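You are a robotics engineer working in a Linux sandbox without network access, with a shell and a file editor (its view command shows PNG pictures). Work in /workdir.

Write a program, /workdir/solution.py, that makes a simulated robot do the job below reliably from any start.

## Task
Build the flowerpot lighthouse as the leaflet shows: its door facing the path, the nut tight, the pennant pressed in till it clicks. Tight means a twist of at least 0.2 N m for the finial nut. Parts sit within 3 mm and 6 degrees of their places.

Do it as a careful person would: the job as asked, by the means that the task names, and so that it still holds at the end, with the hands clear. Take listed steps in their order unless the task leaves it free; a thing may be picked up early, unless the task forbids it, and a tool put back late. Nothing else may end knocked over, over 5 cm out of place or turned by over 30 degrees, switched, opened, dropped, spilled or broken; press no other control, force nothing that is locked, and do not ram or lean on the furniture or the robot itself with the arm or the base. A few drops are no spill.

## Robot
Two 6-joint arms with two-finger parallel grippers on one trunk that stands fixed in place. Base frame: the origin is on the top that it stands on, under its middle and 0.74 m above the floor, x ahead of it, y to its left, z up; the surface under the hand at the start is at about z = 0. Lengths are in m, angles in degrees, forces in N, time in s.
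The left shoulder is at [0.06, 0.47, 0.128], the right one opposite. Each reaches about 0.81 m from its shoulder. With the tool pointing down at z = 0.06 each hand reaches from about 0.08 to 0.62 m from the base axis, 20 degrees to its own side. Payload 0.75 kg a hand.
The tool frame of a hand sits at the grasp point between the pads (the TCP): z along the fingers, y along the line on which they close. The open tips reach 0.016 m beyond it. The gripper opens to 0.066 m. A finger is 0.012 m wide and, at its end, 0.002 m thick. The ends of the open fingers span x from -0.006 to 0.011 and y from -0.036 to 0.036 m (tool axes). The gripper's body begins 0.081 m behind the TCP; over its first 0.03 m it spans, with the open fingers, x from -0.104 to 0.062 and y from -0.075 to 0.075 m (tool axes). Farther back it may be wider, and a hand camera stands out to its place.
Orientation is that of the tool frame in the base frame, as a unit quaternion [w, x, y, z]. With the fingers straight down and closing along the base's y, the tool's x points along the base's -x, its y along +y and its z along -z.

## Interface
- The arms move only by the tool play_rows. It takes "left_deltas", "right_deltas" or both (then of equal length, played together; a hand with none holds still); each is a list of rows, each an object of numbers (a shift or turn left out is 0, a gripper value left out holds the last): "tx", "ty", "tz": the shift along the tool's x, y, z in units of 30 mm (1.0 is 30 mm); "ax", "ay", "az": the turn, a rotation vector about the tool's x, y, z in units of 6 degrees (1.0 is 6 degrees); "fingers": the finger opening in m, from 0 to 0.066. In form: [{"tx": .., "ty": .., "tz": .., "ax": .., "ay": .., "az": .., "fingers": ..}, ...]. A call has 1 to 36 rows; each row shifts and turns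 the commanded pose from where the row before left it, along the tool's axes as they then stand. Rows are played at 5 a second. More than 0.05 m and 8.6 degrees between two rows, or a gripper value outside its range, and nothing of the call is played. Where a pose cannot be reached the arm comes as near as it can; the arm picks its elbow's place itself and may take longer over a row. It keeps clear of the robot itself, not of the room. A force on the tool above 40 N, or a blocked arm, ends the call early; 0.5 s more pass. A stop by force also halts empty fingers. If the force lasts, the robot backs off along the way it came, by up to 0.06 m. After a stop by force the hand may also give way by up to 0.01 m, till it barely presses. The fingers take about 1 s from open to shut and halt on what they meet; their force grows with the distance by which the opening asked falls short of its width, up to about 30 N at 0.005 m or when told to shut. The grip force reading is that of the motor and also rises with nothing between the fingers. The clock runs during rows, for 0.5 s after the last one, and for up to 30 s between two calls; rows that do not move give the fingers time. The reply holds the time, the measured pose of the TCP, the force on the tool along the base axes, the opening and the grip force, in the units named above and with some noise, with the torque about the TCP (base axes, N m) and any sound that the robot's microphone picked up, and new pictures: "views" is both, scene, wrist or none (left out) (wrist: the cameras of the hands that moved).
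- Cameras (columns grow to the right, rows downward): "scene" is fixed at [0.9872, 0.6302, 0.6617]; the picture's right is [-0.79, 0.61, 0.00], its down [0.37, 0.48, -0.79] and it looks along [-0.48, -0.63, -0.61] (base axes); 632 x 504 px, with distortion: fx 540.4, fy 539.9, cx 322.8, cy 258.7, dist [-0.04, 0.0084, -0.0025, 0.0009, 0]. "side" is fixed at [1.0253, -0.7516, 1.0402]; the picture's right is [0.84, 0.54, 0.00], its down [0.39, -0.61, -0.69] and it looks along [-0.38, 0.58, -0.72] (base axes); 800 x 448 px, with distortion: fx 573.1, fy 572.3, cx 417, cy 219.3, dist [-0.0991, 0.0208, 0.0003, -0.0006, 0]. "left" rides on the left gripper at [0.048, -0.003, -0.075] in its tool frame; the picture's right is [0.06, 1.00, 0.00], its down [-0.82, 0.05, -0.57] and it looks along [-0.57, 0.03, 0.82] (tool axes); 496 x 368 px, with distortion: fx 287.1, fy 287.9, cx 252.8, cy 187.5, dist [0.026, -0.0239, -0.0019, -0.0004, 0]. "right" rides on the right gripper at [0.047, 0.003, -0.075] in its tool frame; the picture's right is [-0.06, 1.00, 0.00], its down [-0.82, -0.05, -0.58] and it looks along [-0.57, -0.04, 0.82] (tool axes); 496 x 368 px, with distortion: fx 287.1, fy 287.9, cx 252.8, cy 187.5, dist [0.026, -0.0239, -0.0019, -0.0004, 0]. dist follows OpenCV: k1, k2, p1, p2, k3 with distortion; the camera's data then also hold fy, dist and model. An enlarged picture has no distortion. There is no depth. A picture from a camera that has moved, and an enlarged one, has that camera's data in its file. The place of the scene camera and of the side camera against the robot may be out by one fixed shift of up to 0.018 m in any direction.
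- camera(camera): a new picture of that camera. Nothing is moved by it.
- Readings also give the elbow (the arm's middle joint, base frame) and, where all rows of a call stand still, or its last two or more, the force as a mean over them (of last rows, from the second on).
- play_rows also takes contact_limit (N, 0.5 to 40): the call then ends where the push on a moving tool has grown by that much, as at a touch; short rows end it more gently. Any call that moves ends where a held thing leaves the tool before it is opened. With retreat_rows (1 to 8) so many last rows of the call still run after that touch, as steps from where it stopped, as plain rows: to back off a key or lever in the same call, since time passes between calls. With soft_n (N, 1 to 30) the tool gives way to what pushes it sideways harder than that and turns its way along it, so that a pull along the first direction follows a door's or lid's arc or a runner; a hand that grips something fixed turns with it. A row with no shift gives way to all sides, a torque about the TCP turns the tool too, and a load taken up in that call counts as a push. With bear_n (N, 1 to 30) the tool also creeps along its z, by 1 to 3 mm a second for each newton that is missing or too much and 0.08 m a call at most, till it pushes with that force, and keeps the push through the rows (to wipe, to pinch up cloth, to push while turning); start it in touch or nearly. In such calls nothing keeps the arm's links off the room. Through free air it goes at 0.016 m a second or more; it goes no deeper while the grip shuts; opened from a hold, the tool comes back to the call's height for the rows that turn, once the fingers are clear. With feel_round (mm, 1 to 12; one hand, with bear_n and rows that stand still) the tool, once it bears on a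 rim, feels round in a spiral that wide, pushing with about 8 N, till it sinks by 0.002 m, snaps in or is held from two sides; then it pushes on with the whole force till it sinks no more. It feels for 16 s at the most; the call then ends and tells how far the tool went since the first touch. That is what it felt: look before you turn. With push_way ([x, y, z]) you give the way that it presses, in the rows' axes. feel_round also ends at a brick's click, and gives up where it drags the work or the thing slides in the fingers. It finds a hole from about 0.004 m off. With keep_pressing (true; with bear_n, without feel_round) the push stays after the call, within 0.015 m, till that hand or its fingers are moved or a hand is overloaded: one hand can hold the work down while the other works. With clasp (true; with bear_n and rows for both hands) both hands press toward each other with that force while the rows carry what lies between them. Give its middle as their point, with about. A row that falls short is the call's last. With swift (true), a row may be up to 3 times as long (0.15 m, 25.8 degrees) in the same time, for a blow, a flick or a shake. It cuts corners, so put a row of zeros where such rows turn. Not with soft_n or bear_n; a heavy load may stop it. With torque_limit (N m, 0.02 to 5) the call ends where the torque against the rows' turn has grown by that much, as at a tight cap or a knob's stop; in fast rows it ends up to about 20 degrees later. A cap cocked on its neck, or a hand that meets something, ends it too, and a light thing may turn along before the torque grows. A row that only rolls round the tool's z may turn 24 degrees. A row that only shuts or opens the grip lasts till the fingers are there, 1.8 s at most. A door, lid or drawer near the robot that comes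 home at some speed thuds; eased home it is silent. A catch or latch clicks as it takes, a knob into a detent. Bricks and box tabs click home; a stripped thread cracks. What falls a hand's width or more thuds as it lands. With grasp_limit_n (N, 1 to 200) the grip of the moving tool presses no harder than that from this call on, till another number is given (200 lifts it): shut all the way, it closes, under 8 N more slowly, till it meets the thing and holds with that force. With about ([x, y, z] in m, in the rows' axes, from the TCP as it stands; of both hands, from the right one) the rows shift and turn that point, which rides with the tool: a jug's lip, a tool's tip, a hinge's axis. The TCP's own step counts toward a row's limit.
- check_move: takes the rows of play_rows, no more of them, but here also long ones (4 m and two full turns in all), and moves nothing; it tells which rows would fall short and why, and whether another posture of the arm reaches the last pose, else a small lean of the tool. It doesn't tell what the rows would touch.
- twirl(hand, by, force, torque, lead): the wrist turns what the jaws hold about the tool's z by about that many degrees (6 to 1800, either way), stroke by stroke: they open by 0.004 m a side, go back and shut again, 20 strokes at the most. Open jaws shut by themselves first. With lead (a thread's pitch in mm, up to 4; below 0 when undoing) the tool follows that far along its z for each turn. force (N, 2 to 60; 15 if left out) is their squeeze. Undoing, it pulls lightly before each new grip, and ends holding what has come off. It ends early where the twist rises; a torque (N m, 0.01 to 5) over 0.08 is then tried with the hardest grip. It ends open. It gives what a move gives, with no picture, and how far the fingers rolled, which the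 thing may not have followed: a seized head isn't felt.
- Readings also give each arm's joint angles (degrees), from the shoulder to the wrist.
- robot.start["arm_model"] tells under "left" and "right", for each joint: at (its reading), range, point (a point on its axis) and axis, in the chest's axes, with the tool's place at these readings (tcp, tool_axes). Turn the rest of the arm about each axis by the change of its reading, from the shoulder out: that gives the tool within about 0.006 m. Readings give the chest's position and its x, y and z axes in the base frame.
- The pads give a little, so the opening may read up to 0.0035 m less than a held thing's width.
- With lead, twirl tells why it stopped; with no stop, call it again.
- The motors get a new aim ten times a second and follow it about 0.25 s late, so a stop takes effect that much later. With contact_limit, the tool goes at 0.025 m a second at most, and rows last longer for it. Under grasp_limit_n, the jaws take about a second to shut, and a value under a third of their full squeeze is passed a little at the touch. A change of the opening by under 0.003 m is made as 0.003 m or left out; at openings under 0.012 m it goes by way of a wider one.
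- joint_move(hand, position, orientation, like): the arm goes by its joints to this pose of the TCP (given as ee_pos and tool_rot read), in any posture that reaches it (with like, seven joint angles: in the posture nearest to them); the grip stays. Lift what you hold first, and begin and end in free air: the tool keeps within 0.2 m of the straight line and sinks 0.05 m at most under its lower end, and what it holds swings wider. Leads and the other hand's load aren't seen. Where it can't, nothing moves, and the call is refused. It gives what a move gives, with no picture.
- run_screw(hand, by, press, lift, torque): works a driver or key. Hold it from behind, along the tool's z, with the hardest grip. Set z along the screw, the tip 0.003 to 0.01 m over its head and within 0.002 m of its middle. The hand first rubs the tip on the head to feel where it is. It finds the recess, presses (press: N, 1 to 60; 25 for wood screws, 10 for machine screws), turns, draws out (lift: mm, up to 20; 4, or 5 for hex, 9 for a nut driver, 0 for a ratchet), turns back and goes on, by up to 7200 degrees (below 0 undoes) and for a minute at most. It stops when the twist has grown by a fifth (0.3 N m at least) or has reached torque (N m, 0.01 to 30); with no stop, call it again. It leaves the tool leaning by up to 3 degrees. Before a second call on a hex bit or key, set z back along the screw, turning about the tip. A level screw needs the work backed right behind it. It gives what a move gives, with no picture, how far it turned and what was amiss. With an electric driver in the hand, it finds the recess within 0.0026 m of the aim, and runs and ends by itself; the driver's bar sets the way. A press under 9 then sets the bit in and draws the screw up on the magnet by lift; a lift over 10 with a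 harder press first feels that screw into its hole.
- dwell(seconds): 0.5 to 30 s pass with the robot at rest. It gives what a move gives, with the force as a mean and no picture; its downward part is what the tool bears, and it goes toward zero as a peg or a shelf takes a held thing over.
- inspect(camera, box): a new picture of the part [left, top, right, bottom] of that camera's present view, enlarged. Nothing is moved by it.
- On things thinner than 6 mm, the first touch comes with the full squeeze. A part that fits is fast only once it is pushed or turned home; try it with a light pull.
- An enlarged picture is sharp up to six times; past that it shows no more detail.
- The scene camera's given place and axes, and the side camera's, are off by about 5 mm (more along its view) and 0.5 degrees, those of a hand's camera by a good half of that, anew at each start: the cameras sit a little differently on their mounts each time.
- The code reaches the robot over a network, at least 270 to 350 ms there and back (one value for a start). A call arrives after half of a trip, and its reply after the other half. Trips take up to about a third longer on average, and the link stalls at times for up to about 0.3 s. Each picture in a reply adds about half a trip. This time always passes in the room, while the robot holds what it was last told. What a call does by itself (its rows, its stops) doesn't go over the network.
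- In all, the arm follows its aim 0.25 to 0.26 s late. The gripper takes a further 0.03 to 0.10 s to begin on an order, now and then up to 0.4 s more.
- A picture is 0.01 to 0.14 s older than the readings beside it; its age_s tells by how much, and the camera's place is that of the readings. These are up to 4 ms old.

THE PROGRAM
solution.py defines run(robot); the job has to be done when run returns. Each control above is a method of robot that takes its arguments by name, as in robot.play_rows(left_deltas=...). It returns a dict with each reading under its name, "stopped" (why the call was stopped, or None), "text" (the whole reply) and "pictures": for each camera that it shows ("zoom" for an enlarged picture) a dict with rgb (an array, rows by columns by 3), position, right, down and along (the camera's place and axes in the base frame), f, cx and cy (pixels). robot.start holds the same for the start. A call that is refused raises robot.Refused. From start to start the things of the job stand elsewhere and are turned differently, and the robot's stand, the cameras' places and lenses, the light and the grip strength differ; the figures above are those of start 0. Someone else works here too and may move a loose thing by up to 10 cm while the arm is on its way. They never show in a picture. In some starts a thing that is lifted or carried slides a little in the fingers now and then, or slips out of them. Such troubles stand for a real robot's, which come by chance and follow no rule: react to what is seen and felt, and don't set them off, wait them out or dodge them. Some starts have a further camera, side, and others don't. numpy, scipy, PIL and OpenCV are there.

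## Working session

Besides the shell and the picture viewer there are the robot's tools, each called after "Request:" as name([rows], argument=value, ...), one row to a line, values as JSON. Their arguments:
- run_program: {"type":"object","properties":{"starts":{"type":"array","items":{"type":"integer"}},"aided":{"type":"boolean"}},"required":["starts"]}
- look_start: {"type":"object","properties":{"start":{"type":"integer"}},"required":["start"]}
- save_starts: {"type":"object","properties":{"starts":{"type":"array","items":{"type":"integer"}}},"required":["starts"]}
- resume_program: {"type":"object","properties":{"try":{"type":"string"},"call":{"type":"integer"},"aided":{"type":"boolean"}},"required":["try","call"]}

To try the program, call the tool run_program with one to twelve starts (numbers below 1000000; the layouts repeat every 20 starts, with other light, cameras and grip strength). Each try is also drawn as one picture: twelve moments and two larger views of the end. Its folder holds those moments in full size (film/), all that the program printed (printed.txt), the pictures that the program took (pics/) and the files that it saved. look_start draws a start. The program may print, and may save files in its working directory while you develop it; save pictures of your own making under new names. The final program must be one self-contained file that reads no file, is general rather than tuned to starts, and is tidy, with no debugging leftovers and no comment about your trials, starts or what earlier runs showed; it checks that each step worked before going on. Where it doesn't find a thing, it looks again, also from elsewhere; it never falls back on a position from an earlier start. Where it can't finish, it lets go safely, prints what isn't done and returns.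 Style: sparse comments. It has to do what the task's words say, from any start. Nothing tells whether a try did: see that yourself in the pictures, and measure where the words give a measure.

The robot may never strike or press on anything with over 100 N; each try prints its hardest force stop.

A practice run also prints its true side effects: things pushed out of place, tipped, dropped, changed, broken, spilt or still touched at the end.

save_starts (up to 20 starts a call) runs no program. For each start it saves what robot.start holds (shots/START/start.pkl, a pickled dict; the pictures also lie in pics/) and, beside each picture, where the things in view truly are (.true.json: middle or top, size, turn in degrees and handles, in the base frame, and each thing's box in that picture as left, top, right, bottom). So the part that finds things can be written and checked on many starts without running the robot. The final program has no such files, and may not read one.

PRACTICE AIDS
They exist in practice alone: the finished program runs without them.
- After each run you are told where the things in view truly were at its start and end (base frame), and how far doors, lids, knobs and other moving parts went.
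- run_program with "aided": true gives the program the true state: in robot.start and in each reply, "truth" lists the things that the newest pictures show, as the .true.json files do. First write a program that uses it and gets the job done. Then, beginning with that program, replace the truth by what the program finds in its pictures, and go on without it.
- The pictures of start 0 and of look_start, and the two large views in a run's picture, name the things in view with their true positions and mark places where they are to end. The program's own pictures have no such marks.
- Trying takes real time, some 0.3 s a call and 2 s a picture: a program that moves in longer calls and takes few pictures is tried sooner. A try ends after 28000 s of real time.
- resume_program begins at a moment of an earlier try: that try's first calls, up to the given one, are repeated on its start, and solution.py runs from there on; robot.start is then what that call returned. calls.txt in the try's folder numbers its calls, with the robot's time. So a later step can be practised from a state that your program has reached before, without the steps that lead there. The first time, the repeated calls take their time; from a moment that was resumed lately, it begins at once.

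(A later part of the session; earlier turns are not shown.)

```bash
cd /workdir; cat src/f_survey.py src/e_room.py
```

```text
# ---------------------------------------------------------------- finding everything

TABLE, BEHIND = ((0.2, 0.78), (-0.6, 0.55)), ((0.1, 0.4), (-0.3, 0.3))
PARTS = ("large", "medium", "small", "saucer", "roof", "hut", "tree", "bead", "nut", "pennant", "spacer", "spacer",
         "tube")
SURE = 0.56


def around(point, radius):
    return tuple((max(x - radius, low), min(x + radius, high)) for x, (low, high) in zip(point, TABLE))


class Survey(Room):
    """Finds the things, and by them the true places of the cameras and the errors of the arms."""

    def survey(self):
        self.things, self.lost = [], []
        views = [self.panorama(name).frozen() for name in self.cameras]
        bases = [self.best("base", [view], TABLE)[1] for view in views]
        for view, base in zip(views, bases):
            view.camera.pose = shifted(view.camera.pose, np.mean([b.middle for b in bases], 0) - base.middle)
        for name in ("base", "board", "board", "leaflet", "rack", *PARTS):
            score, thing = self.best(name, views, BEHIND if name == "leaflet" else TABLE)
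            self.things.append(thing)
            if name in PARTS and score < SURE:
                self.lost.append(self.things.pop())
            if name in ("board", "rack", PARTS[-1]):
                self.adjust(views)
        self.things += self.clutter(views)
        SURVEYED(self, views)  # DEV
        for arm in self.arms:
            self.park(arm)
        looks = {arm: self.learn(arm) for arm in self.arms}
        near = [view for arm in self.arms for _, view in looks[arm]]
        for thing in self.named(*PARTS):
            if quality(thing, near, self.things) < SURE:
                self.things.remove(thing)
                again = self.best(thing.name, views + near, around(thing.middle, 0.02))
                if again[0] > quality(thing, views + near, self.things):
                    thing.pose = again[1].pose
                self.things.append(thing)
        self.adjust(views + near)
        for arm in self.arms:
            doubts = [fit(self.landmarks, [view], {view.camera: spread(8, 3)}, self.things, (3, 2))[view.camera]
                      for _, view in looks[arm]]
            arm.sightings = [(q, view.camera.pose, doubt) for (q, view), doubt in zip(looks[arm], doubts)]
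            arm.calibrate()
        SURVEYED(self, views + near)  # DEV

    def best(self, name, views, area):
        found = search(name, views, area, self.things)
        say("   search", name, np.round([f[0] for f in found], 2).tolist())  # DEV
        return found[0] if found else (0, Frame(np.eye(4), SHAPES[name], name))

    def adjust(self, views):
        """Fits the cameras and all things to each other."""
        means = {self.cameras[name]: camera_pose(lens) for name, lens in self.lenses.items()}
        things = [t for t in self.things if t.name not in ("leaflet", "clutter")]
        for reaches in ((8, 6, 4, 3), (4, 3, 2)):
            free = {thing: spread(15, 5) * (FLAT / [1, 1, 2, 1, 1, 1] if lay_flat(thing, things) else 1)
                    for thing in things}
            fit(things, views, free | {view.camera: spread(10, 0.5 if view.camera in means else 2) for view in views},
                self.things, reaches, means)

    def clutter(self, views):
        """Heaps on the table that are no part of the job."""
        spots = grid((0.2, 0.64), (-0.45, 0.7), 0.01, 0.015)
        seen = np.array([view.unhidden(spots - UP * 0.014, self.things) & view.unhidden(spots, self.things)
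                         for view in views])
        bare = np.array([sum(view.read(4, LAYER[paint], *view.project(spots).T) for paint in ("table", "white")) > 0.85
                         for view in views])
        heap = (seen.any(0) & ~(seen & bare).any(0)).astype(np.uint8).reshape(len(np.unique(spots[:, 0])), -1)
        count, labels = cv2.connectedComponents(cv2.morphologyEx(heap, cv2.MORPH_OPEN, np.ones((5, 5))))
        heaps = [spots[labels.ravel() == k] * [1, 1, 0] for k in range(1, count)]
        return [Frame(np.eye(4), Shape(Block(np.vstack([p, p + UP * 0.035]) / MM, "cloth")), "clutter") for p in heaps]

    def review(self, point, radius=0.14):
        """Checks the things round a point against fresh pictures, and looks for those that have moved."""
        views = self.watch(point, radius)
        for thing in self.named("base", *PARTS):
            if thing in self.things and (not thing.parent or thing.name in ("tree", "hut", "pennant")):
                edges, count = match(self.family(thing), views, self.things)
                colour = tint(thing, views, self.things)
                REVIEWED(self, thing, views, edges, colour, count)  # DEV
                if count > 30 and (edges < 0.4 or colour < 0.33):
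                    self.find(thing)

    def outlooks(self, point, size):
        """Pictures and the areas to search in them, ever wider."""
        yield self.watch(point, size + 0.03), around(point, 0.015)
        yield self.watch(point * [1, 1, 0], 0.15), around(point, 0.13)
        for arm in self.arms:
            self.park(arm)
        views = [self.panorama(name).frozen() for name in self.cameras]
        yield views, TABLE
        for arm in sorted(self.arms, key=lambda a: a.reach(pose(p=point))):
            for q in self.postures(arm)[::7]:
                self.travel(arm, q, margin=0.04)
                if view := self.recognise(arm, spread(3, 1)):
                    yield [*views, view], TABLE
            self.park(arm)

    def guesses(self, thing):
        return [thing.pose]

    def lose(self, thing):
        family = self.family(thing)
        self.things, self.lost = [t for t in self.things if t not in family], self.lost + family
        thing.ride(None)

    def find(self, thing):
        """Looks for a thing, with all that rides on it, till it is found; else it counts as lost."""
        self.lose(thing)
        family, guesses = [t for t in self.lost if thing in t.lineage()], self.guesses(thing)
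        for views, area in self.outlooks(thing.middle, thing.shape.size):
            poses, found = [t.pose for _, t in search(thing.name, views, area, self.things)[:3]], []
            poses += [at @ pose(rz(np.pi)) for at in poses if thing is self.base]
            for at, favour in [(at, 0.06) for at in guesses] + [(at, 0) for at in guesses + poses]:
                thing.pose = at
                if not favour:
                    locate(thing, family, views, spread(1.5, 2.5), self.things, 1)
                    if lay_flat(thing, self.things):
                        fit(family, views, {thing: spread(5, 3) * FLAT}, self.things)
                found.append((quality(thing, views, self.things + family) + favour, thing.pose))
            score, thing.pose = max(found, key=lambda f: f[0])
            FOUND(self, thing, guesses[0], score, views)  # DEV
            if score > SURE:
                self.things, self.lost = self.things + family, [t for t in self.lost if t not in family]
                return
            thing.pose = guesses[0]

    def vantage(self, point, normal):
        """An arm and a posture in which its camera looks squarely at a spot on a surface."""
        options = []
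        for arm, heading, lean, distance in itertools.product(self.arms, TURNS, (10, 25, 40), (0.17, 0.22)):
            M = leaning(np.zeros(3), heading, lean * DEG)
            eye = M @ arm.mount
            if (facing := -eye[:3, 2] @ normal) > 0.3:
                q = arm.chain.solve(shifted(M, point - carry(eye, UP * distance)))
                options.append((strain(q) / 10 - facing + distance, arm, q))
        for cost, arm, q in sorted(options, key=lambda o: o[0]):
            if cost < 1 and self.obstacles(arm, other_arm=False).clearance(arm, q, WIDE, None, 0.02) > 0.015:
                return arm, q
        raise Trouble("no camera can look there")

    def postures(self, arm):
        """Postures in free air from which the arm's camera sees much."""
        postures = []
        for _ in range(60):
            bearing = arm.sign * RNG.uniform(10, 45) * DEG
            point = arm.shoulder * [1, 1, 0] + rz(bearing) @ [RNG.uniform(0.3, 0.48), 0, RNG.uniform(0.17, 0.3)]
            q = arm.solve(leaning(point, bearing + RNG.uniform(-0.6, 0.6), RNG.uniform(0, 30) * DEG))
            if q is not None and self.obstacles(arm).clearance(arm, q, WIDE, None, 0.06) > 0.05:
                seen = carry(inv(arm.chain.tool(q) @ arm.mount), np.array([t.middle for t in self.landmarks]))
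                postures.append((np.sum(norm(seen[:, :2] / [0.75, 0.55], axis=1) < seen[:, 2]), q))
        return [q for _, q in sorted(postures, key=lambda p: -p[0])[:20]]

    def learn(self, arm):
        """Finds the errors of an arm from what its camera sees in a few postures; gives those postures and views."""
        postures, looks = self.postures(arm), []
        while postures and len(looks) < 4:
            q = postures.pop(int(np.argmax([min([norm(q - k) for k, _ in looks], default=0) for q in postures])))
            self.travel(arm, q, WIDE, 0.04)
            if view := self.recognise(arm, spread(10, 3) / (1 + len(looks) / 2)):
                arm.find_fingers()
                looks.append((arm.sightings[-1][0], view))
        if len(looks) < 4:
            raise Trouble(f"the {arm.name} camera does not recognise the table")
        self.park(arm)
        return looks

    def recognise(self, arm, sigma):
        view = arm.view()
        score = locate(arm.hand, self.landmarks, [view], sigma, self.things, 4, 0.6)
        LOG(self, "learn", arm, [view], self.landmarks, score, gap(arm.chain.tool(arm.q), arm.hand.local))  # DEV
        if score > 0.45:
            doubt = fit(self.landmarks, [view], {arm.hand: spread(8, 3)}, self.things, (3, 2))[arm.hand]
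            view.frozen()
            arm.sighted(doubt)
            return view


# ---------------------------------------------------------------- the room

LEVER = np.array([0.6, 0.6, 0.45, 0.2, 0.25, 0.1])
WARY = {"hand": 15 * MM, "finger": 15 * MM, "arm": 20 * MM, "leaflet": 10 * MM, "board": -1.2 * MM}


def patch(link, points, margin):
    middle = (points.min(0) + points.max(0)) / 2
    return link, points, margin, middle, (norm(points - middle, axis=1) + margin).max()


@functools.cache
def arm_patches(opening):
    """Groups of points on the arm: their link, how far each is to stay from things, and a ball round them."""
    patches = [patch(k, shape.skin(20 * MM)[0], 10 * MM) for k, shape in LINKS.items()]
    points = np.vstack([PALM.skin(9 * MM)[0], *(solid.corners for solid in PALM.solids)])
    patches += [patch(5, points[pick], 3 * MM) for pick in (points[:, 2] < -0.15, (points[:, 2] >= -0.15)
                & (points[:, 0] < -0.03), (points[:, 2] >= -0.15) & (points[:, 0] >= -0.03))]
    for side, shape in FINGERS.items():
        points = np.vstack([shape.skin(4 * MM)[0], shape.solids[0].corners])
        patches.append(patch(5, points + (0, side * opening / 2, 0), np.maximum(-points[:, 2] * 0.035, 0)))
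    return patches


class Obstacles:
    """The table and some things as they stand now."""

    def __init__(self, things):
        self.shapes, self.back = [t.shape for t in things], inv(np.array([t.pose for t in things]))
        self.boxes, self.wary = np.array([s.box for s in self.shapes]), [WARY.get(t.name, 0) for t in things]

    def clearance(self, arm, q, opening, load=None, plenty=12 * MM, too_little=-1):
        """How far the arm and its load stay from everything; exact only between too little and plenty."""
        links, patches = arm.chain.links(q), arm_patches(round(opening, 3))
        if load is not None:
            patches = [*patches, patch(5, carry(load.local, load.shape.skin(6 * MM)[0]), 0)]
        middles, radii = np.array([carry(links[p[0]], p[3]) for p in patches]), np.array([p[4] for p in patches])
        least = plenty
        for i in np.flatnonzero(middles[:, 2] - radii < plenty):
            link, points, margin = patches[i][:3]
            least = min(least, (points @ links[link][2, :3] + links[link][2, 3] - margin).min() - WARY["board"])
        local = middles @ self.back[:, :3, :3].transpose(0, 2, 1) + self.back[:, None, :3, 3]
        bound = norm(local - local.clip(self.boxes[:, :1], self.boxes[:, 1:]), axis=2) - radii - np.c_[self.wary]
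        for k, i in zip(*np.unravel_index(np.argsort(bound, None), bound.shape)):
            if bound[k, i] > least or least < too_little:
                break
            link, points, margin = patches[i][:3]
            points, margin = carry(self.back[k] @ links[link], points), np.broadcast_to(margin, len(points))
            near = norm(points - points.clip(*self.boxes[k]), axis=1) < max(least, 0) + margin + self.wary[k] + MM
            if near.any():
                least = min(least, (self.shapes[k].distance(points[near]) - margin[near]).min() - self.wary[k])
        return least


class Room:
    """The fixed cameras, the things on the table and both arms."""

    def __init__(self, robot):
        self.link, self.things, self.lost = Link(robot), [], []
        self.arms = self.link.arms = [Arm(self.link, name) for name in ("left", "right")]
        self.lenses = {name: robot.start["pictures"][name] for name in ("scene", "side")
                       if name in robot.start["pictures"]}
        self.cameras = {name: Frame(camera_pose(lens)) for name, lens in self.lenses.items()}

    def named(self, *names):
        return [thing for thing in self.things if thing.name in names]

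    @property
    def base(self):
        return next(thing for thing in self.things + self.lost if thing.name == "base")

    @property
    def landmarks(self):
        return [t for t in self.things if t.name not in ("leaflet", "clutter", "tube")]

    def bodies(self, but=None):
        return [frame for arm in self.arms if arm is not but for frame in arm.body]

    # ------------------------------------------------------------ seeing

    def pixels(self, name, points):
        """Where points lie in a fixed camera's own picture, and how far away they are."""
        lens, p = self.lenses[name], carry(inv(self.cameras[name].pose), points)
        u = p[..., :2] / p[..., 2:]
        bulge = 1 + lens["dist"][0] * np.sum(u * u, -1, keepdims=True)
        return u * bulge * lens["f"] + (lens["cx"], lens["cy"]), p[..., 2]

    def enlarge(self, name, centre, share):
        size = np.array(self.lenses[name]["rgb"].shape[1::-1])
        half = size * share / 2
        centre = np.clip(centre, half, size - half)
        box = np.r_[centre - half, centre + half].round().astype(int).tolist()
        return self.link.call("inspect", camera=name, box=box)["pictures"]["zoom"]

    def zoom(self, name, point, radius):
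        lens, (centre, distance) = self.lenses[name], self.pixels(name, point)
        share = np.clip(2 * radius / distance * lens["f"] / len(lens["rgb"]), 1 / 6, 1)
        return View(self.enlarge(name, centre, share), self.cameras[name], self.bodies())

    def panorama(self, name):
        """The whole work area, stitched from enlarged pictures."""
        whole = View(self.link.call("camera", camera=name)["pictures"][name], self.cameras[name])
        area = grid((0.22, 0.74), (-0.52, 0.53), 0.02)
        u, distance = self.pixels(name, np.vstack([area, area + UP * 0.06]))
        u = u[((u > 0) & (u < whole.size)).all(1)]
        scale = np.clip(np.median(distance) / whole.f[0] / (0.6 * MM), 2, 5)
        low, span = u.min(0), np.ptp(u, axis=0)
        count = np.ceil(span * scale / whole.size / 0.95).astype(int)
        f, c = whole.f[0] * scale, (whole.c - low + 15) * scale

        def pasted(rgb, own_f, own_c):
            shape = ((span + 30) * scale).astype(int).tolist()
            return cv2.warpAffine(rgb, np.c_[np.diag(f / own_f), c - f / own_f * own_c], shape)

        rgb = pasted(whole.rgb, whole.f, whole.c)
        for k in np.ndindex(*count):
            centre = low + (np.array(k) + 0.5) / count * span
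            if (np.abs(u - centre) < span / count / 2).all(1).sum() > 8:
                tile = View(self.enlarge(name, centre, 1 / scale), None)
                new = pasted(np.dstack([tile.rgb, np.full(tile.size[::-1], 255, np.uint8)]), tile.f, tile.c)
                inside = new[..., 3] == 255
                gain = np.median((rgb[inside][::9, 1] + 1.0) / (new[inside][::9, 1] + 1.0))
                rgb[inside] = np.minimum(new[inside][:, :3] * gain, 255)
        return View({"rgb": rgb, "f": f, "cx": c[0], "cy": c[1]}, self.cameras[name], self.bodies())

    def watch(self, point, radius=0.05):
        return [self.zoom(name, point, radius) for name in self.cameras]

    def family(self, thing):
        return [t for t in self.things if thing in t.lineage()]

    def observe(self, arm, point, loose, radius=0.06):
        """Fits the hand and some things (thing: spread) to fresh pictures of a point, and gives the pictures."""
        views = self.watch(point, radius) + [arm.view()]
        seen = [*{*loose, *self.landmarks}, *arm.fingers.values()]
        means, best = {frame: frame.local for frame in (arm.hand, *loose)}, (-1,)
        for scale in (1, 3, 7):
            for thing, sigma in loose.items():
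                own = views[-1:] if thing is arm.held else views[:-1] if scale < 5 else views
                locate(thing, self.family(thing), own, sigma * scale, self.things, enough=0.68)
            locate(arm.hand, seen, views, spread(2, 0.7), self.things, 1, 0.6)
            free = {arm.hand: spread(2, 0.7)} | {thing: sigma * scale for thing, sigma in loose.items()}
            doubt = fit(seen, views, free, self.things, (4, 3, 2), means)[arm.hand]
            scores = {thing: borne_out(self.family(thing), views, self.things) for thing in loose}
            if min(scores.values()) > best[0]:
                best = min(scores.values()), scores, doubt, {frame: frame.local for frame in means}
            for frame in means:
                frame.local = means[frame]
            if best[0] > 0.55:
                break
        least, scores, doubt, poses = best
        for frame in poses if least > 0.42 else ():
            frame.local = poses[frame]
        LOG(self, "observe%d" % scale, arm, views, loose, scores, gap(means[arm.hand], arm.hand.local))  # DEV
        if least <= 0.42:
            raise Trouble(f"the {min(scores, key=scores.get).name} is not where it should be")
        arm.sighted(doubt)
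        return views

    # ------------------------------------------------------------ keeping clear

    def obstacles(self, arm, skip=(), other_arm=True):
        others = self.things + self.bodies(arm) * other_arm
        return Obstacles([thing for thing in others if thing not in skip and thing is not arm.held])

    def route(self, arm, goal, opening, margin):
        """Postures that lead to the goal along clear straight lines in the joints."""
        obstacles = self.obstacles(arm)
        ends = [(arm.chain.tool(q), obstacles.clearance(arm, q, opening, arm.held, margin + 2 * MM))
                for q in (arm.q, goal)]

        def clear(q):
            M = arm.chain.tool(q)
            need = min(margin, *(c - 2 * MM + 0.15 * norm(gap(M, E)[:3]) for E, c in ends))
            return obstacles.clearance(arm, q, opening, arm.held, need + MM, need) > need

        def open_way(i, j):
            if (i, j) not in known:
                steps = arm.sweep(nodes[i], nodes[j], 18 * MM)
                known[i, j] = all(clear(steps[k]) for k in RNG.permutation(len(steps)))
            return known[i, j]

        nodes, known = [arm.q, goal], {}
        for batch in range(6):
            for _ in range(12 * bool(batch)):
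                M = arm.chain.tool(arm.q + (goal - arm.q) * RNG.choice([0, 1, RNG.random()]))
                back = unit((arm.shoulder - M[:3, 3]) * [1, 1, 0])
                M = shifted(M, UP * RNG.uniform(0.03, max(0.33 - M[2, 3], 0.08)) + back * RNG.uniform(0, 0.04 * batch)
                            + RNG.normal(size=3) * 0.01 * batch)
                if (q := arm.solve(M)) is not None and clear(q):
                    nodes.append(q)
            ways = [(0, *via, 1) for n in range(3) for via in itertools.permutations(range(2, len(nodes)), n)]
            ways.sort(key=lambda w: sum(0.15 + norm((nodes[i] - nodes[j]) * LEVER) for i, j in zip(w, w[1:])))
            for way in ways:
                legs = list(zip(way, way[1:]))
                if all(known.get(leg, True) for leg in legs) and all(open_way(*leg) for leg in legs):
                    return [nodes[i] for i in way]
        raise Trouble(f"no clear way for the {arm.name} arm")

    def travel(self, arm, goal, opening=None, margin=0.025):
        if goal is None:
            raise Trouble(f"the {arm.name} arm does not reach")
        arm.chain = Chain(arm.sign, arm.errors)
        way = self.route(arm, goal, max(arm.opening, opening or 0), margin)
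        arm.follow([q for a, b in zip(way, way[1:]) for q in arm.sweep(a, b) + [b]], opening)

    def park(self, arm):
        goal = arm.solve(leaning(arm.shoulder * [1, 1, 0] + [0.27, 0, 0.25], 0, 10 * DEG))
        if np.abs(goal - arm.q).max() > 5 * DEG:
            self.travel(arm, goal)
        if arm.adrift:
            arm.anchor()

    def make_way(self, arm):
        self.park(self.arms[arm is self.arms[0]])
```

```bash
cd /workdir; cat src/g_plan.py src/b_shapes.py
```

```text
# ---------------------------------------------------------------- choosing grasps

GRIPS = {  # height of the pads on the part and its width there, in mm
    "large": [(54, 56)], "medium": [(46, 49)], "small": [(38, 42)], "spacer": [(26, 19), (19, 19)],
    "saucer": [(10, 58), (4, 58)], "bead": [(15, 23), (11, 23)], "tube": [(22, 38.4), (16, 38.4)],
    "roof": [(10, 50), (5, 50)], "tree": [(25, 26)], "nut": [(10, 26), (6, 26)],
    "pennant": [(17, 13), (14, 13), (20, 13), (4, 7.8)], "hut": [(18, 49), (12, 49)],
    "base": [(190, 7.8), (130, 7.8)],
}
TURNS = np.arange(36) * 10 * DEG
STANDOFF, TIGHT, BASE_LIFT = 0.05, 0.8 * MM, 0.016
Step = collections.namedtuple("Step", "name seat depth caught mouth")
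Carry = collections.namedtuple("Carry", "cost arm grasp start end turn end_turn")
LYING = {"pennant": [(-0.2, 1, 0), (-0.2, -1, 0)], "hut": [(1, 0, 0), (0, 1, 0)], "tree": [(1, 0, -0.3)],
         "nut": [(1, 0, 0)]} | dict.fromkeys(("large", "medium", "small"), [(1, 0, -0.22)])
# in mm: seat on the base; travel from first engaging to the seat; how much of that shows that the part has caught;
# height of the engaging mouth on the part
STEPS = [Step(name, *(np.array(x) * MM for x in sizes)) for name, *sizes in (
    ("tree", (-69.8, -18.2, 10.1), 12, 1.4, 0), ("hut", (71, -12, 22.2), 9, 1.4, 0),
    ("large", (0, 0, 22.8), 150, 3, 57), ("spacer", (0, 0, 84.8), 145, 3, 0), ("medium", (0, 0, 73.8), 107, 3, 49),
    ("spacer", (0, 0, 127.8), 102, 3, 0), ("small", (0, 0, 124.8), 64, 3, 41), ("saucer", (0, 0, 170.8), 59, 3, 0),
    ("bead", (0, 0, 175.3), 55, 3, 0), ("tube", (0, 0, 175.3), 55, 3, 0), ("roof", (0, 0, 204.3), 26, 3, 0),
    ("nut", (0, 0, 221.5), 8.5, 0.5, 0), ("pennant", (0, 0, 236.5), 11, 0.5, 0))]


class Grasp:
    """A way to hold a part: a hand pose in the part's frame, still free to turn about the part's axis."""

    def __init__(self, name, height, width, lean, flip, depth):
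        self.name, self.height, self.width = name, height * MM, width * MM
        self.lean, self.flip = lean * DEG, flip  # DEV
        self.hand = (leaning(UP * height * MM, 0, lean * DEG) @ pose(rz(np.pi * flip))
                     @ pose(p=(-3.4 * MM, 0, -depth * MM)))
        self.cost = 0.6 * flip + 0.15 * (depth - 10) + 0.7 * ((height, width) != GRIPS[name][0])

    def at(self, M, turn):
        return M @ pose(rz(turn)) @ self.hand

    def span(self, turn):
        return 32 * MM if self.name == "hut" and abs(np.sin(turn)) > 0.7 else self.width

    def opening(self, turn):
        spare = {"pennant": 9 * MM, "hut": 17 * MM + abs(skew(turn)) * 0.045}.get(self.name, 13 * MM)
        return min(self.span(turn) + spare, WIDE)


def skew(turn):
    return wrap(4 * turn) / 4


@functools.cache
def grasps(name):
    return [Grasp(name, *grip, lean, flip, depth) for grip in GRIPS[name] for flip in (0, 1)
            for lean in (0, 15, 30, 40, 47, 52, 56, 60, 66, 75, 90, 105, 120, 132, 144, 160) for depth in (10, 14)]


def strain(q):
    """How awkward postures are."""
    _, _, elbow, roll, bend, twist = np.moveaxis(q, -1, 0) / DEG
    over = [(50 - elbow) / 10, (22 - abs(bend)) / 10, (bend - 105) / 8, (-bend - 85) / 8, (abs(twist) - 145) / 10]
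    return np.nan_to_num(np.sum(np.maximum(over, 0) ** 2, 0) + (roll / 100) ** 2, nan=np.inf)


def backed(M, distance=STANDOFF):
    return M @ pose(p=(0, 0, -distance))


class Visit:
    """The cost of a hand coming to a part that rests at a place, and lifting it, for each turn of a grasp."""

    def __init__(self, arm, grasp, place):
        self.arm, self.grasp, self.place, self.checked = arm, grasp, place, set()
        M = grasp.at(place.at, place.turns)
        self.q = arm.chain.solve(np.array([M, backed(M, 0.02), backed(M)]
                                          + [shifted(M, UP * place.rise * share) for share in (0.25, 0.5, 1)]))
        self.cost = strain(self.q).max(0) + 0.003 * (np.ptp(self.q, axis=0) / DEG / 4).max(1) ** 2
        self.cost += 20 * M[:, 2, 2].clip(0) ** 2 + (grasp.name == "hut") * (skew(TURNS) / (11 * DEG)) ** 2
        self.cost[np.isnan(self.cost) | (grasp.name == "hut") & (np.abs(skew(TURNS)) > 25 * DEG)] = np.inf

    def check(self, k):
        self.checked.add(k)
        least, opening = 10 * MM, self.grasp.opening(self.place.turns[k])
        for n, spare in enumerate(np.array([0, 1, 4, 1, 1, 4]) * MM):
            if least > TIGHT:
                least = self.place.obstacles[n > 2].clearance(self.arm, self.q[n, k], opening, None, least + spare,
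                                                              TIGHT + spare) - spare
        self.cost[k] += (2 * MM / least) ** 2 if least > TIGHT else np.inf


class Place:
    """A pose of a part among the other things, and how far the part has to rise to leave it."""

    def __init__(self, things, part, at, rise=0.05):
        self.name, self.at, self.rise, self.visits = part.name, at, rise, {}
        others = [thing for thing in things if thing is not part]
        self.obstacles = Obstacles([*others, Frame(at, part.shape)]), Obstacles(others)
        self.on_base = floor_under(at[None, :3, 3], others)[0] > 0.02
        level = np.arctan2(at[2, 1], at[2, 0]) * (part.name != "hut" and abs(at[2, 2]) < 0.8)
        self.turns = TURNS + wrap(36 * level) / 36

    def visit(self, arm, grasp):
        if (arm, grasp) not in self.visits:
            self.visits[arm, grasp] = Visit(arm, grasp, self)
        return self.visits[arm, grasp]


def best_pair(start, end, between, limit):
    """The cheapest turns of a grasp at both ends of a carry; clearances are checked only as they matter."""
    while True:
        total = start.cost[:, None] + end.cost + between
        a, b = np.unravel_index(np.argmin(total), total.shape)
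        if not total[a, b] < limit:
            return None
        if b not in end.checked:
            end.check(b)
        elif a not in start.checked:
            start.check(a)
        else:
            return total[a, b], start.place.turns[a], end.place.turns[b]


def turn_costs(end):
    """What it costs that a part arrives turned about its own axis."""
    turn = np.abs(wrap(TURNS[None] - TURNS[:, None]))
    if end.name == "hut":
        return np.where((np.sin(turn) < 0.5) & (np.abs(skew(TURNS)) < 0.01), 0, np.inf)
    if end.name == "base" or end.name == "pennant" and tilt_of(end.at) > 45 * DEG:
        return np.where(turn < 0.01, 0, np.inf)
    return turn * {"large": 0.5, "pennant": 0.2}.get(end.name, 0)


def plan_carry(arms, starts, end, limit):
    """The cheapest way to carry a part to a place, or None."""
    best, options, between = None, [], turn_costs(end)
    for arm, start in itertools.product(arms, starts):
        if max(arm.reach(start.at), arm.reach(end.at)) < 0.82:
            known, new = sorted((start, end), key=lambda place: -len(place.visits))
            for grasp in grasps(end.name):
                if (bound := grasp.cost + known.visit(arm, grasp).cost.min()) < limit:
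                    options.append((bound + new.visit(arm, grasp).cost.min(), arm, grasp, start))
    for bound, arm, grasp, start in sorted(options, key=lambda o: o[0]):
        if bound < limit and (pair := best_pair(start.visit(arm, grasp), end.visit(arm, grasp), between,
                                                limit - grasp.cost)):
            best = Carry(pair[0] + grasp.cost, arm, grasp, start, end, *pair[1:])
            limit = best.cost - 0.15
    return best


def places(things, part):
    """Where a part is now; one that lies and has two like ends may be taken either way round."""
    base = next(thing for thing in things if thing.name == "base")
    on_rod = part is not base and norm((part.middle - base.middle)[:2]) < 0.015
    poses = [part.pose] + [flipped(part)] * bool(part.name in TWO_ENDED and tilt_of(part.pose) > 45 * DEG)
    skin = carry(part.pose, part.shape.skin(3 * MM)[0])
    sunk = np.clip(-min([skin[:, 2].min()] + [t.distance(skin).min() for t in things if t.name == "board"]), 0, 2 * MM)
    return [Place(things, part, shifted(at, UP * sunk), max(0.25 - at[2, 3], 0.03) if on_rod else 0.05) for at in poses]


def seat_place(things, part, base, step):
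    return Place(things, part, base @ pose(p=step.seat), step.depth + step.mouth + 0.02)


def stations(arms, things, part, goal, ups):
    """Free places to put a part down at, for a new grasp or the other hand; the handiest first."""
    spots, radius = grid((0.3, 0.66), (-0.42, 0.42), 0.015), norm(part.shape.box[1, :2])
    others = [thing for thing in things if thing is not part]
    floors = np.array([floor_under(spots + rz(a) @ (radius + 4 * MM, 0, 0), others) for a in np.arange(8) * np.pi / 4])
    spots[:, 2] = floors[0]
    room = np.min([t.distance(spots + UP * 0.02) if t.name != "base" else
                   norm((spots[:, None] - carry(t.pose, FITTINGS))[..., :2], axis=2).min(1) - 5 * MM
                   for t in others if t.name != "board"], 0) - radius
    cost = 0.5 * norm(spots - part.middle, axis=1) + (0.03 / room.clip(1e-3, 0.12)) ** 2
    for point in (part.middle, goal.at[:3, 3]):
        reach = np.array([norm((spots - arm.shoulder)[:, :2], axis=1) for arm in arms])
        strains = np.maximum(np.abs(reach - 0.5) - 0.1, 0) ** 2 * 200
        cost += (strains + [[max(arm.reach(pose(p=point)) - 0.6, 0) ** 2 * 200] for arm in arms]).min(0)
    cost[(np.ptp(floors, axis=0) > 0) | (room < 0.012)] = np.inf
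    rests = [rz(turn) @ swing(unit(np.array(up, float)), UP) for up in ups
             for turn in TURNS[:36 if up[2] < 1 else 18 if part.name == "hut" else 1:3]]
    for _ in range(14 if len(rests) < 12 else 6):
        if np.isfinite(cost.min()):
            spot = spots[np.argmin(cost)]
            cost += 3 * np.exp(-norm(spots - spot, axis=1) ** 2 / 0.03 ** 2)
            for R in rests:
                yield Place(things, part, pose(R, spot + lowest(part.shape, R)))


def plan_part(arms, things, part, goal):
    """The first carry on a part's way to its goal; that may lead to a station. None if it cannot be taken."""
    starts, nearer = places(things, part), None
    best = plan_carry(arms, starts, goal, 25)
    limit = (best.cost if best else 40) - (8 if part.name == "tree" else 4)
    for ups in ([UP] * (part.name != "pennant"), LYING.get(part.name, [])):
        for station in stations(arms, things, part, goal, ups) if limit > 1 else ():
            if limit > 1 and (first := plan_carry(arms, starts, station, limit)):
                nearer = nearer or first
                if second := plan_carry(arms, [station], goal, limit - first.cost):
                    best, limit = first, first.cost + second.cost - 1
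                    say("   via", np.round(station.at[:3, 3], 2), round(tilt_of(station.at) / DEG), first.cost, second.arm.name, second.cost)  # DEV
        limit -= 3
    return best or nearer


def plan_return(things, part, plan):
    """A place and a turn of the grasp for leaving a part that could not be delivered."""
    if part.name != "pennant" and plan.start.on_base:
        for place in stations([plan.arm], things, part, plan.start, [UP]):
            visit = place.visit(plan.arm, plan.grasp)
            if pair := best_pair(visit, visit, np.where(np.eye(36), 0, np.inf), 12):
                return place, pair[1]
    return plan.start, plan.turn


def plan_stroke(arms, choices, things, part, angle):
    """The grasp that turns a part on the rod farthest toward an angle."""
    place, options = Place(things, part, part.pose, 3 * MM), []
    steps = int(np.sign(angle)) * np.arange(min(int(abs(angle) / (10 * DEG)) + 2, 12))
    for arm, grasp in itertools.product(arms, choices):
        visit = place.visit(arm, grasp)
        for k in np.flatnonzero(visit.cost < 6):
            run = (k + steps) % 36
            smooth = (visit.cost[run[1:]] < 6) & (np.abs(np.diff(visit.q[0, run], axis=0)).max(1) < 35 * DEG)
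            options += [(2 * grasp.cost + visit.cost[run[:n + 1]].max() - n, visit, run[:n + 1])
                        for n in range(1, np.cumprod(smooth).sum() + 1)]

    @functools.cache
    def free(visit, k):
        opening = visit.grasp.opening(0)
        return all(place.obstacles[1].clearance(visit.arm, q, opening, None, 3 * MM, 2 * MM) > 2 * MM
                   for q in visit.q[:3, k])

    for _, visit, run in sorted(options, key=lambda o: o[0]):
        if all(free(visit, k) for k in run):
            if run[0] not in visit.checked:
                visit.check(run[0])
            if visit.cost[run[0]] < np.inf:
                return visit.arm, visit.grasp, place.turns[run[0]], steps[len(run) - 1] * 10 * DEG
    raise Trouble(f"no hand can turn the {part.name}")


def pressing(pennant, heading, height):
    """The hand pose that has the groove between the shut fingers level over the pennant's mast."""
    top = carry(pennant.pose, UP * pennant.shape.box[1, 2])
    return leaning(top + UP * height, heading, 78 * DEG) @ pose(p=(-11.3 * MM, 0, -MM))


def plan_press(arms, pennant):
    options = [(strain(arm.chain.solve(pressing(pennant, heading, 0))) + abs(wrap(heading - arm.bearing(pennant.middle))),
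                arm, heading) for arm in arms for heading in TURNS]
    return min(options, key=lambda o: o[0])[1:]


def base_clearance(things, at, lifted=0):
    """How far the rim of the base's plate stays from the other things."""
    rim = carry(at, PLATE_RIM) + UP * lifted
    return min(t.distance(rim).min() + 0.01 * (t.name == "board") for t in things
               if t.lineage()[-1].name != "base" and not (lifted and t.name == "board"))


def base_way(start, end):
    turn = wrap(yaw_of(end) - yaw_of(start))
    return [pose(rz(yaw_of(start) + turn * t), start[:3, 3] + (end - start)[:3, 3] * t + UP * BASE_LIFT)
            for t in eased(max(abs(turn) / (3 * DEG), norm((end - start)[:3, 3]) / (6 * MM)))]


def plan_base_carry(arms, things, base, end):
    way, rest = base_way(base.pose, end)[::2], [t for t in things if t.lineage()[-1] is not base]
    if min(base_clearance(things, at, MM) for at in way) > 4 * MM:
        start, end = (Place(rest, base, at, 2 * BASE_LIFT) for at in (base.pose, end))
        for arm in sorted(arms, key=lambda a: a.reach(base.pose)):
            if plan := plan_carry([arm], [start], end, 8):
                postures = arm.chain.solve(np.array([plan.grasp.at(at, plan.turn) for at in way]))
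                if (np.abs(np.diff(postures, axis=0)).max(initial=0) < 30 * DEG and strain(postures).max() < 10
                        and min(start.obstacles[1].clearance(arm, q, 0.01) for q in postures) > 2 * MM):
                    return plan


def plan_base(arms, things, base, todo):
    """The carry that brings the base to where the remaining (step, part) are easiest; None if it may stay."""
    here, rest = base.pose, [t for t in things if t.lineage()[-1] is not base]
    riders = [t for t in things if t.parent is base]

    def guess(at):
        cost = 0
        for step, part in todo:
            arm, seat = min(arms, key=lambda a: a.reach(part.pose)), at @ pose(p=step.seat)
            behind = unit((seat - at)[:2, 3]) @ unit(at[:2, 3] - arm.shoulder[:2] * [1, 1.5])
            cost += 100 * max(arm.reach(at) - 0.58, 0) ** 2 + 4 * max(behind - 0.1, 0) * bool(step.seat[0])
        return cost

    def trial(at, limit):
        cost, stood = 0, [*rest, Frame(at, base.shape, "base"), *(Frame(at @ t.local, t.shape) for t in riders)]
        for step, part in todo:
            if step.name in ("tree", "hut", "large", "saucer") and cost < limit:
                seat = seat_place(stood, part, at, step)
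                if plan := plan_carry(arms, starts[part], seat, min(5, limit - cost)):
                    cost += plan.cost
                else:
                    plan = limit - cost > 5 and plan_carry(arms, [seat], seat, min(18, 2 * (limit - cost - 5)))
                    cost += 5 + plan.cost / 2 if plan else 14
                stood = [t for t in stood if t is not part] + [Frame(at @ pose(p=step.seat), part.shape)]
        return cost

    starts = {part: places(things, part) for _, part in todo}
    best, least, options = None, guess(here) + trial(here, np.inf) - 2.5, []
    front = max(carry(here, PLATE_RIM)[:, 0].max(), 0.68)
    for shift, turn in itertools.product(grid((-0.12, 0.031), (-0.09, 0.121), 0.015), np.arange(-100, 101, 10) * DEG):
        at = pose(rz(yaw_of(here) + turn), (here[:3, 3] + shift) * [1, 1, 0])
        if (cost := guess(at) + 0.7 * abs(turn) + 5 * norm(shift)) < least and carry(at, PLATE_RIM)[:, 0].max() < front:
            if (clear := base_clearance(things, at)) > 0.016:
                options.append((cost + (0.016 / min(clear, 0.04)) ** 3, at, np.r_[shift / 0.03, turn / 0.25]))
    order, moves = (np.array([option[k] for option in options]) for k in (0, 2))
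    for _ in range(min(40, len(options))):
        k = np.argmin(order)
        cost, at, _ = options[k]
        order += 2 * np.exp(-np.sum((moves - moves[k]) ** 2, 1))
        order[k] = np.inf
        if cost < least and (cost := cost + trial(at, least - cost)) < least:
            if (plan := plan_base_carry(arms, things, base, at)) and cost + plan.cost / 2 < least:
                best, least = plan, cost + plan.cost / 2 - 0.5
    return best


def turned(paint, *rows, at=(0, 0, 0)):
    return Lathe([(*row, paint)[:3] for row in rows], at)


def pot(height, rim, top, paint, rim_paint):
    band = top + 4 * (rim - 1.8 - top) / (height - 9.6)
    ledge = (rim - 2.35, 12) if paint == rim_paint else (rim - 1.8, 9.6)  # in one colour its inner edge is not seen
    return Shape(turned("clay", (rim - 5, 0), (rim, 0, rim_paint), (rim, 9.6, rim_paint), (*ledge, paint),
                        (band, height - 4), (top, height), (4.6, height), (4.6, height - 4), (top - 3, height - 4)))


DOOR_MIDLINE = np.array([(0, -38.6 + (z - 9.6) * 0.227, z) for z in range(15, 35, 3)]) * MM
FITTINGS = np.array([(0, 0, 22), (-69.5, -18.5, 22), (71, 1, 22), (71, -25, 22)]) * MM
PLATE_RIM = np.array([(x, y, z) for x in range(-100, 101, 10) for y in range(-72, 73, 9) for z in (4, 20)
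                      if abs(x) == 100 or abs(y) == 72]) * MM
SHAPES = {
    "base": Shape(brick((-100, 100), (-72, 72), (0, 22), "green"),
                  turned("steel", (0, 22), (3.9, 22), (3.9, 229.2), (3.1, 230), (0, 230)),
                  *[turned("cream", (0, 0), (3, 0), (3, 8.2), (2, 9.2), (0, 9.2), at=(71, y, 22)) for y in (1, -25)],
                  marks=[oval(-69.5, -18.5, 22, 5.4, 5.4), oval(-1, -46.4, 22, 10, 3.9),
                         oval(1.2, -55.7, 22, 10, 3.9), oval(-1, -65.1, 22, 10, 3.9)]),
    "large": pot(62, 40, 26.4, "white", "black"),
    "medium": pot(54, 35, 22.9, "red", "red"),
    "small": pot(46, 30, 19.3, "white", "white"),
    "spacer": Shape(turned("cream", (6.1, 0), (9.5, 0), (9.5, 38), (6.1, 38), (4.6, 36.5), (4.6, 1.5))),
    "saucer": Shape(turned("black", (4.6, 0), (29, 0), (29, 13.5), (25.1, 13.5), (25.1, 4.5), (4.6, 4.5))),
    "bead": Shape(turned("yellow", (6.1, 0), (9, 0), (11.4, 5), (11.4, 17), (9, 22), (6.1, 22), (4.6, 20.5),
                         (4.6, 1.5))),
    "tube": Shape(turned("brass", (16, 0), (19.2, 0), (19.2, 3, "glass"), (19.2, 29), (19.2, 32), (16, 32, "glass")),
                  clear=True),
    "roof": Shape(turned("red", (4.6, 0), (15, 0), (15, 3), (25, 3), (25, 11), (4.6, 17.2))),
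    "tree": Shape(turned("pine", (0, 0, "cream"), (3.9, 0, "cream"), (3.9, 10, "brown"), (4.8, 10, "brown"),
                         (4.8, 17), (9.7, 17), (13, 20), (13, 30), (9.1, 38.7), (10.5, 39), (1, 62), (0, 62))),
    "nut": Shape(turned("brass", (4.5, 0), (12.9, 0), (12.9, 11), (8, 11), (8, 26), (5.4, 26), (4.2, 24.8),
                        (4.2, 1))),
    "pennant": Shape(turned("brass", (0, 0), (2.9, 0), (3.9, 1), (3.9, 11), (6.5, 11), (6.5, 22), (2.7, 25),
                            (2.7, 48), (0, 48)),
                     Block([(x, y, z) for x, z in ((2.7, 31), (2.7, 47), (29, 39)) for y in (-0.6, 0.6)], "blue")),
    "hut": Shape(brick((-16, 16), (-24.5, 24.5), (0, 26), "birch"),
                 Block([(x, y, z) for x, z in ((-16, 26), (16, 26), (0, 39)) for y in (-24.7, 24.7)], "blue")),
    "board": Shape(brick((-120, 120), (-140, 140), (0, 8), "wood")),
    "leaflet": Shape(*[Block([(x, y, z) for x in (-half, half) for y, z in side], "white") for half, side in (
        (209, ((-95, 0), (-90, 0), (55, 265))), (209, ((-90, 0), (96, 0), (96, 1))),
        (150, ((-60, 0), (50, 0), (10, 150))))]),
    "rack": Shape(brick((-62, 62), (-12, 12), (0, 15), "brown"), marks=[oval(x, 0, 15, 5, 5) for x in (-45.5, 45.5)]),
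}


def finger(side):
    blade = ((-1.4, 0, 16), (-1.4, 1, 16), (8.2, 0, 16), (8.2, 1, 16), (-26.7, 7.2, -56), (-26.7, 26.5, -56),
             (-20.7, 24.3, -39), (19, 6.4, -36.2), (19, 24.3, -36.2), (19, 7.2, -60), (19, 26.5, -60))
    lobe = [(x, y, z) for x, z in ((19, -36), (27, -43), (30.5, -50), (27, -58), (10, -60)) for y in (7.2, 26.5)]
    foot = list(itertools.product((-18, 18), (7.2, 24.5), (-79, -60)))
    return Shape(*[Block(np.array(corners) * (1, side, 1), "black") for corners in (blade, lobe, foot)])


def prism(outline, half_width):
    return Block([(x, y, z) for x, z in outline for y in (-half_width, half_width)], "black")


FINGERS = {side: finger(side) for side in (-1, 1)}
PALM = Shape(brick((-18, 18), (-76, 76), (-103, -79)), brick((-31, 27), (-22, 22), (-140, -90)),
             prism(((-102, -102), (-112, -127), (-76, -146), (-64, -122)), 22),
             prism(((-76, -146), (-64, -118), (-31, -112), (-31, -142)), 18),
             prism(((40, -81), (50, -71), (64, -80), (55, -95), (27, -90)), 12),
             brick((-27, 27), (-30, 30), (-225, -140)))
LINKS = {1: Shape(brick((-22, 22), (-32, 32), (-25, 270)), brick((-22, 85), (-32, 32), (270, 325))),
         2: Shape(brick((-24, 24), (-32, 32), (0, 200))), 3: Shape(brick((-24, 24), (-30, 30), (0, 110)))}
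```

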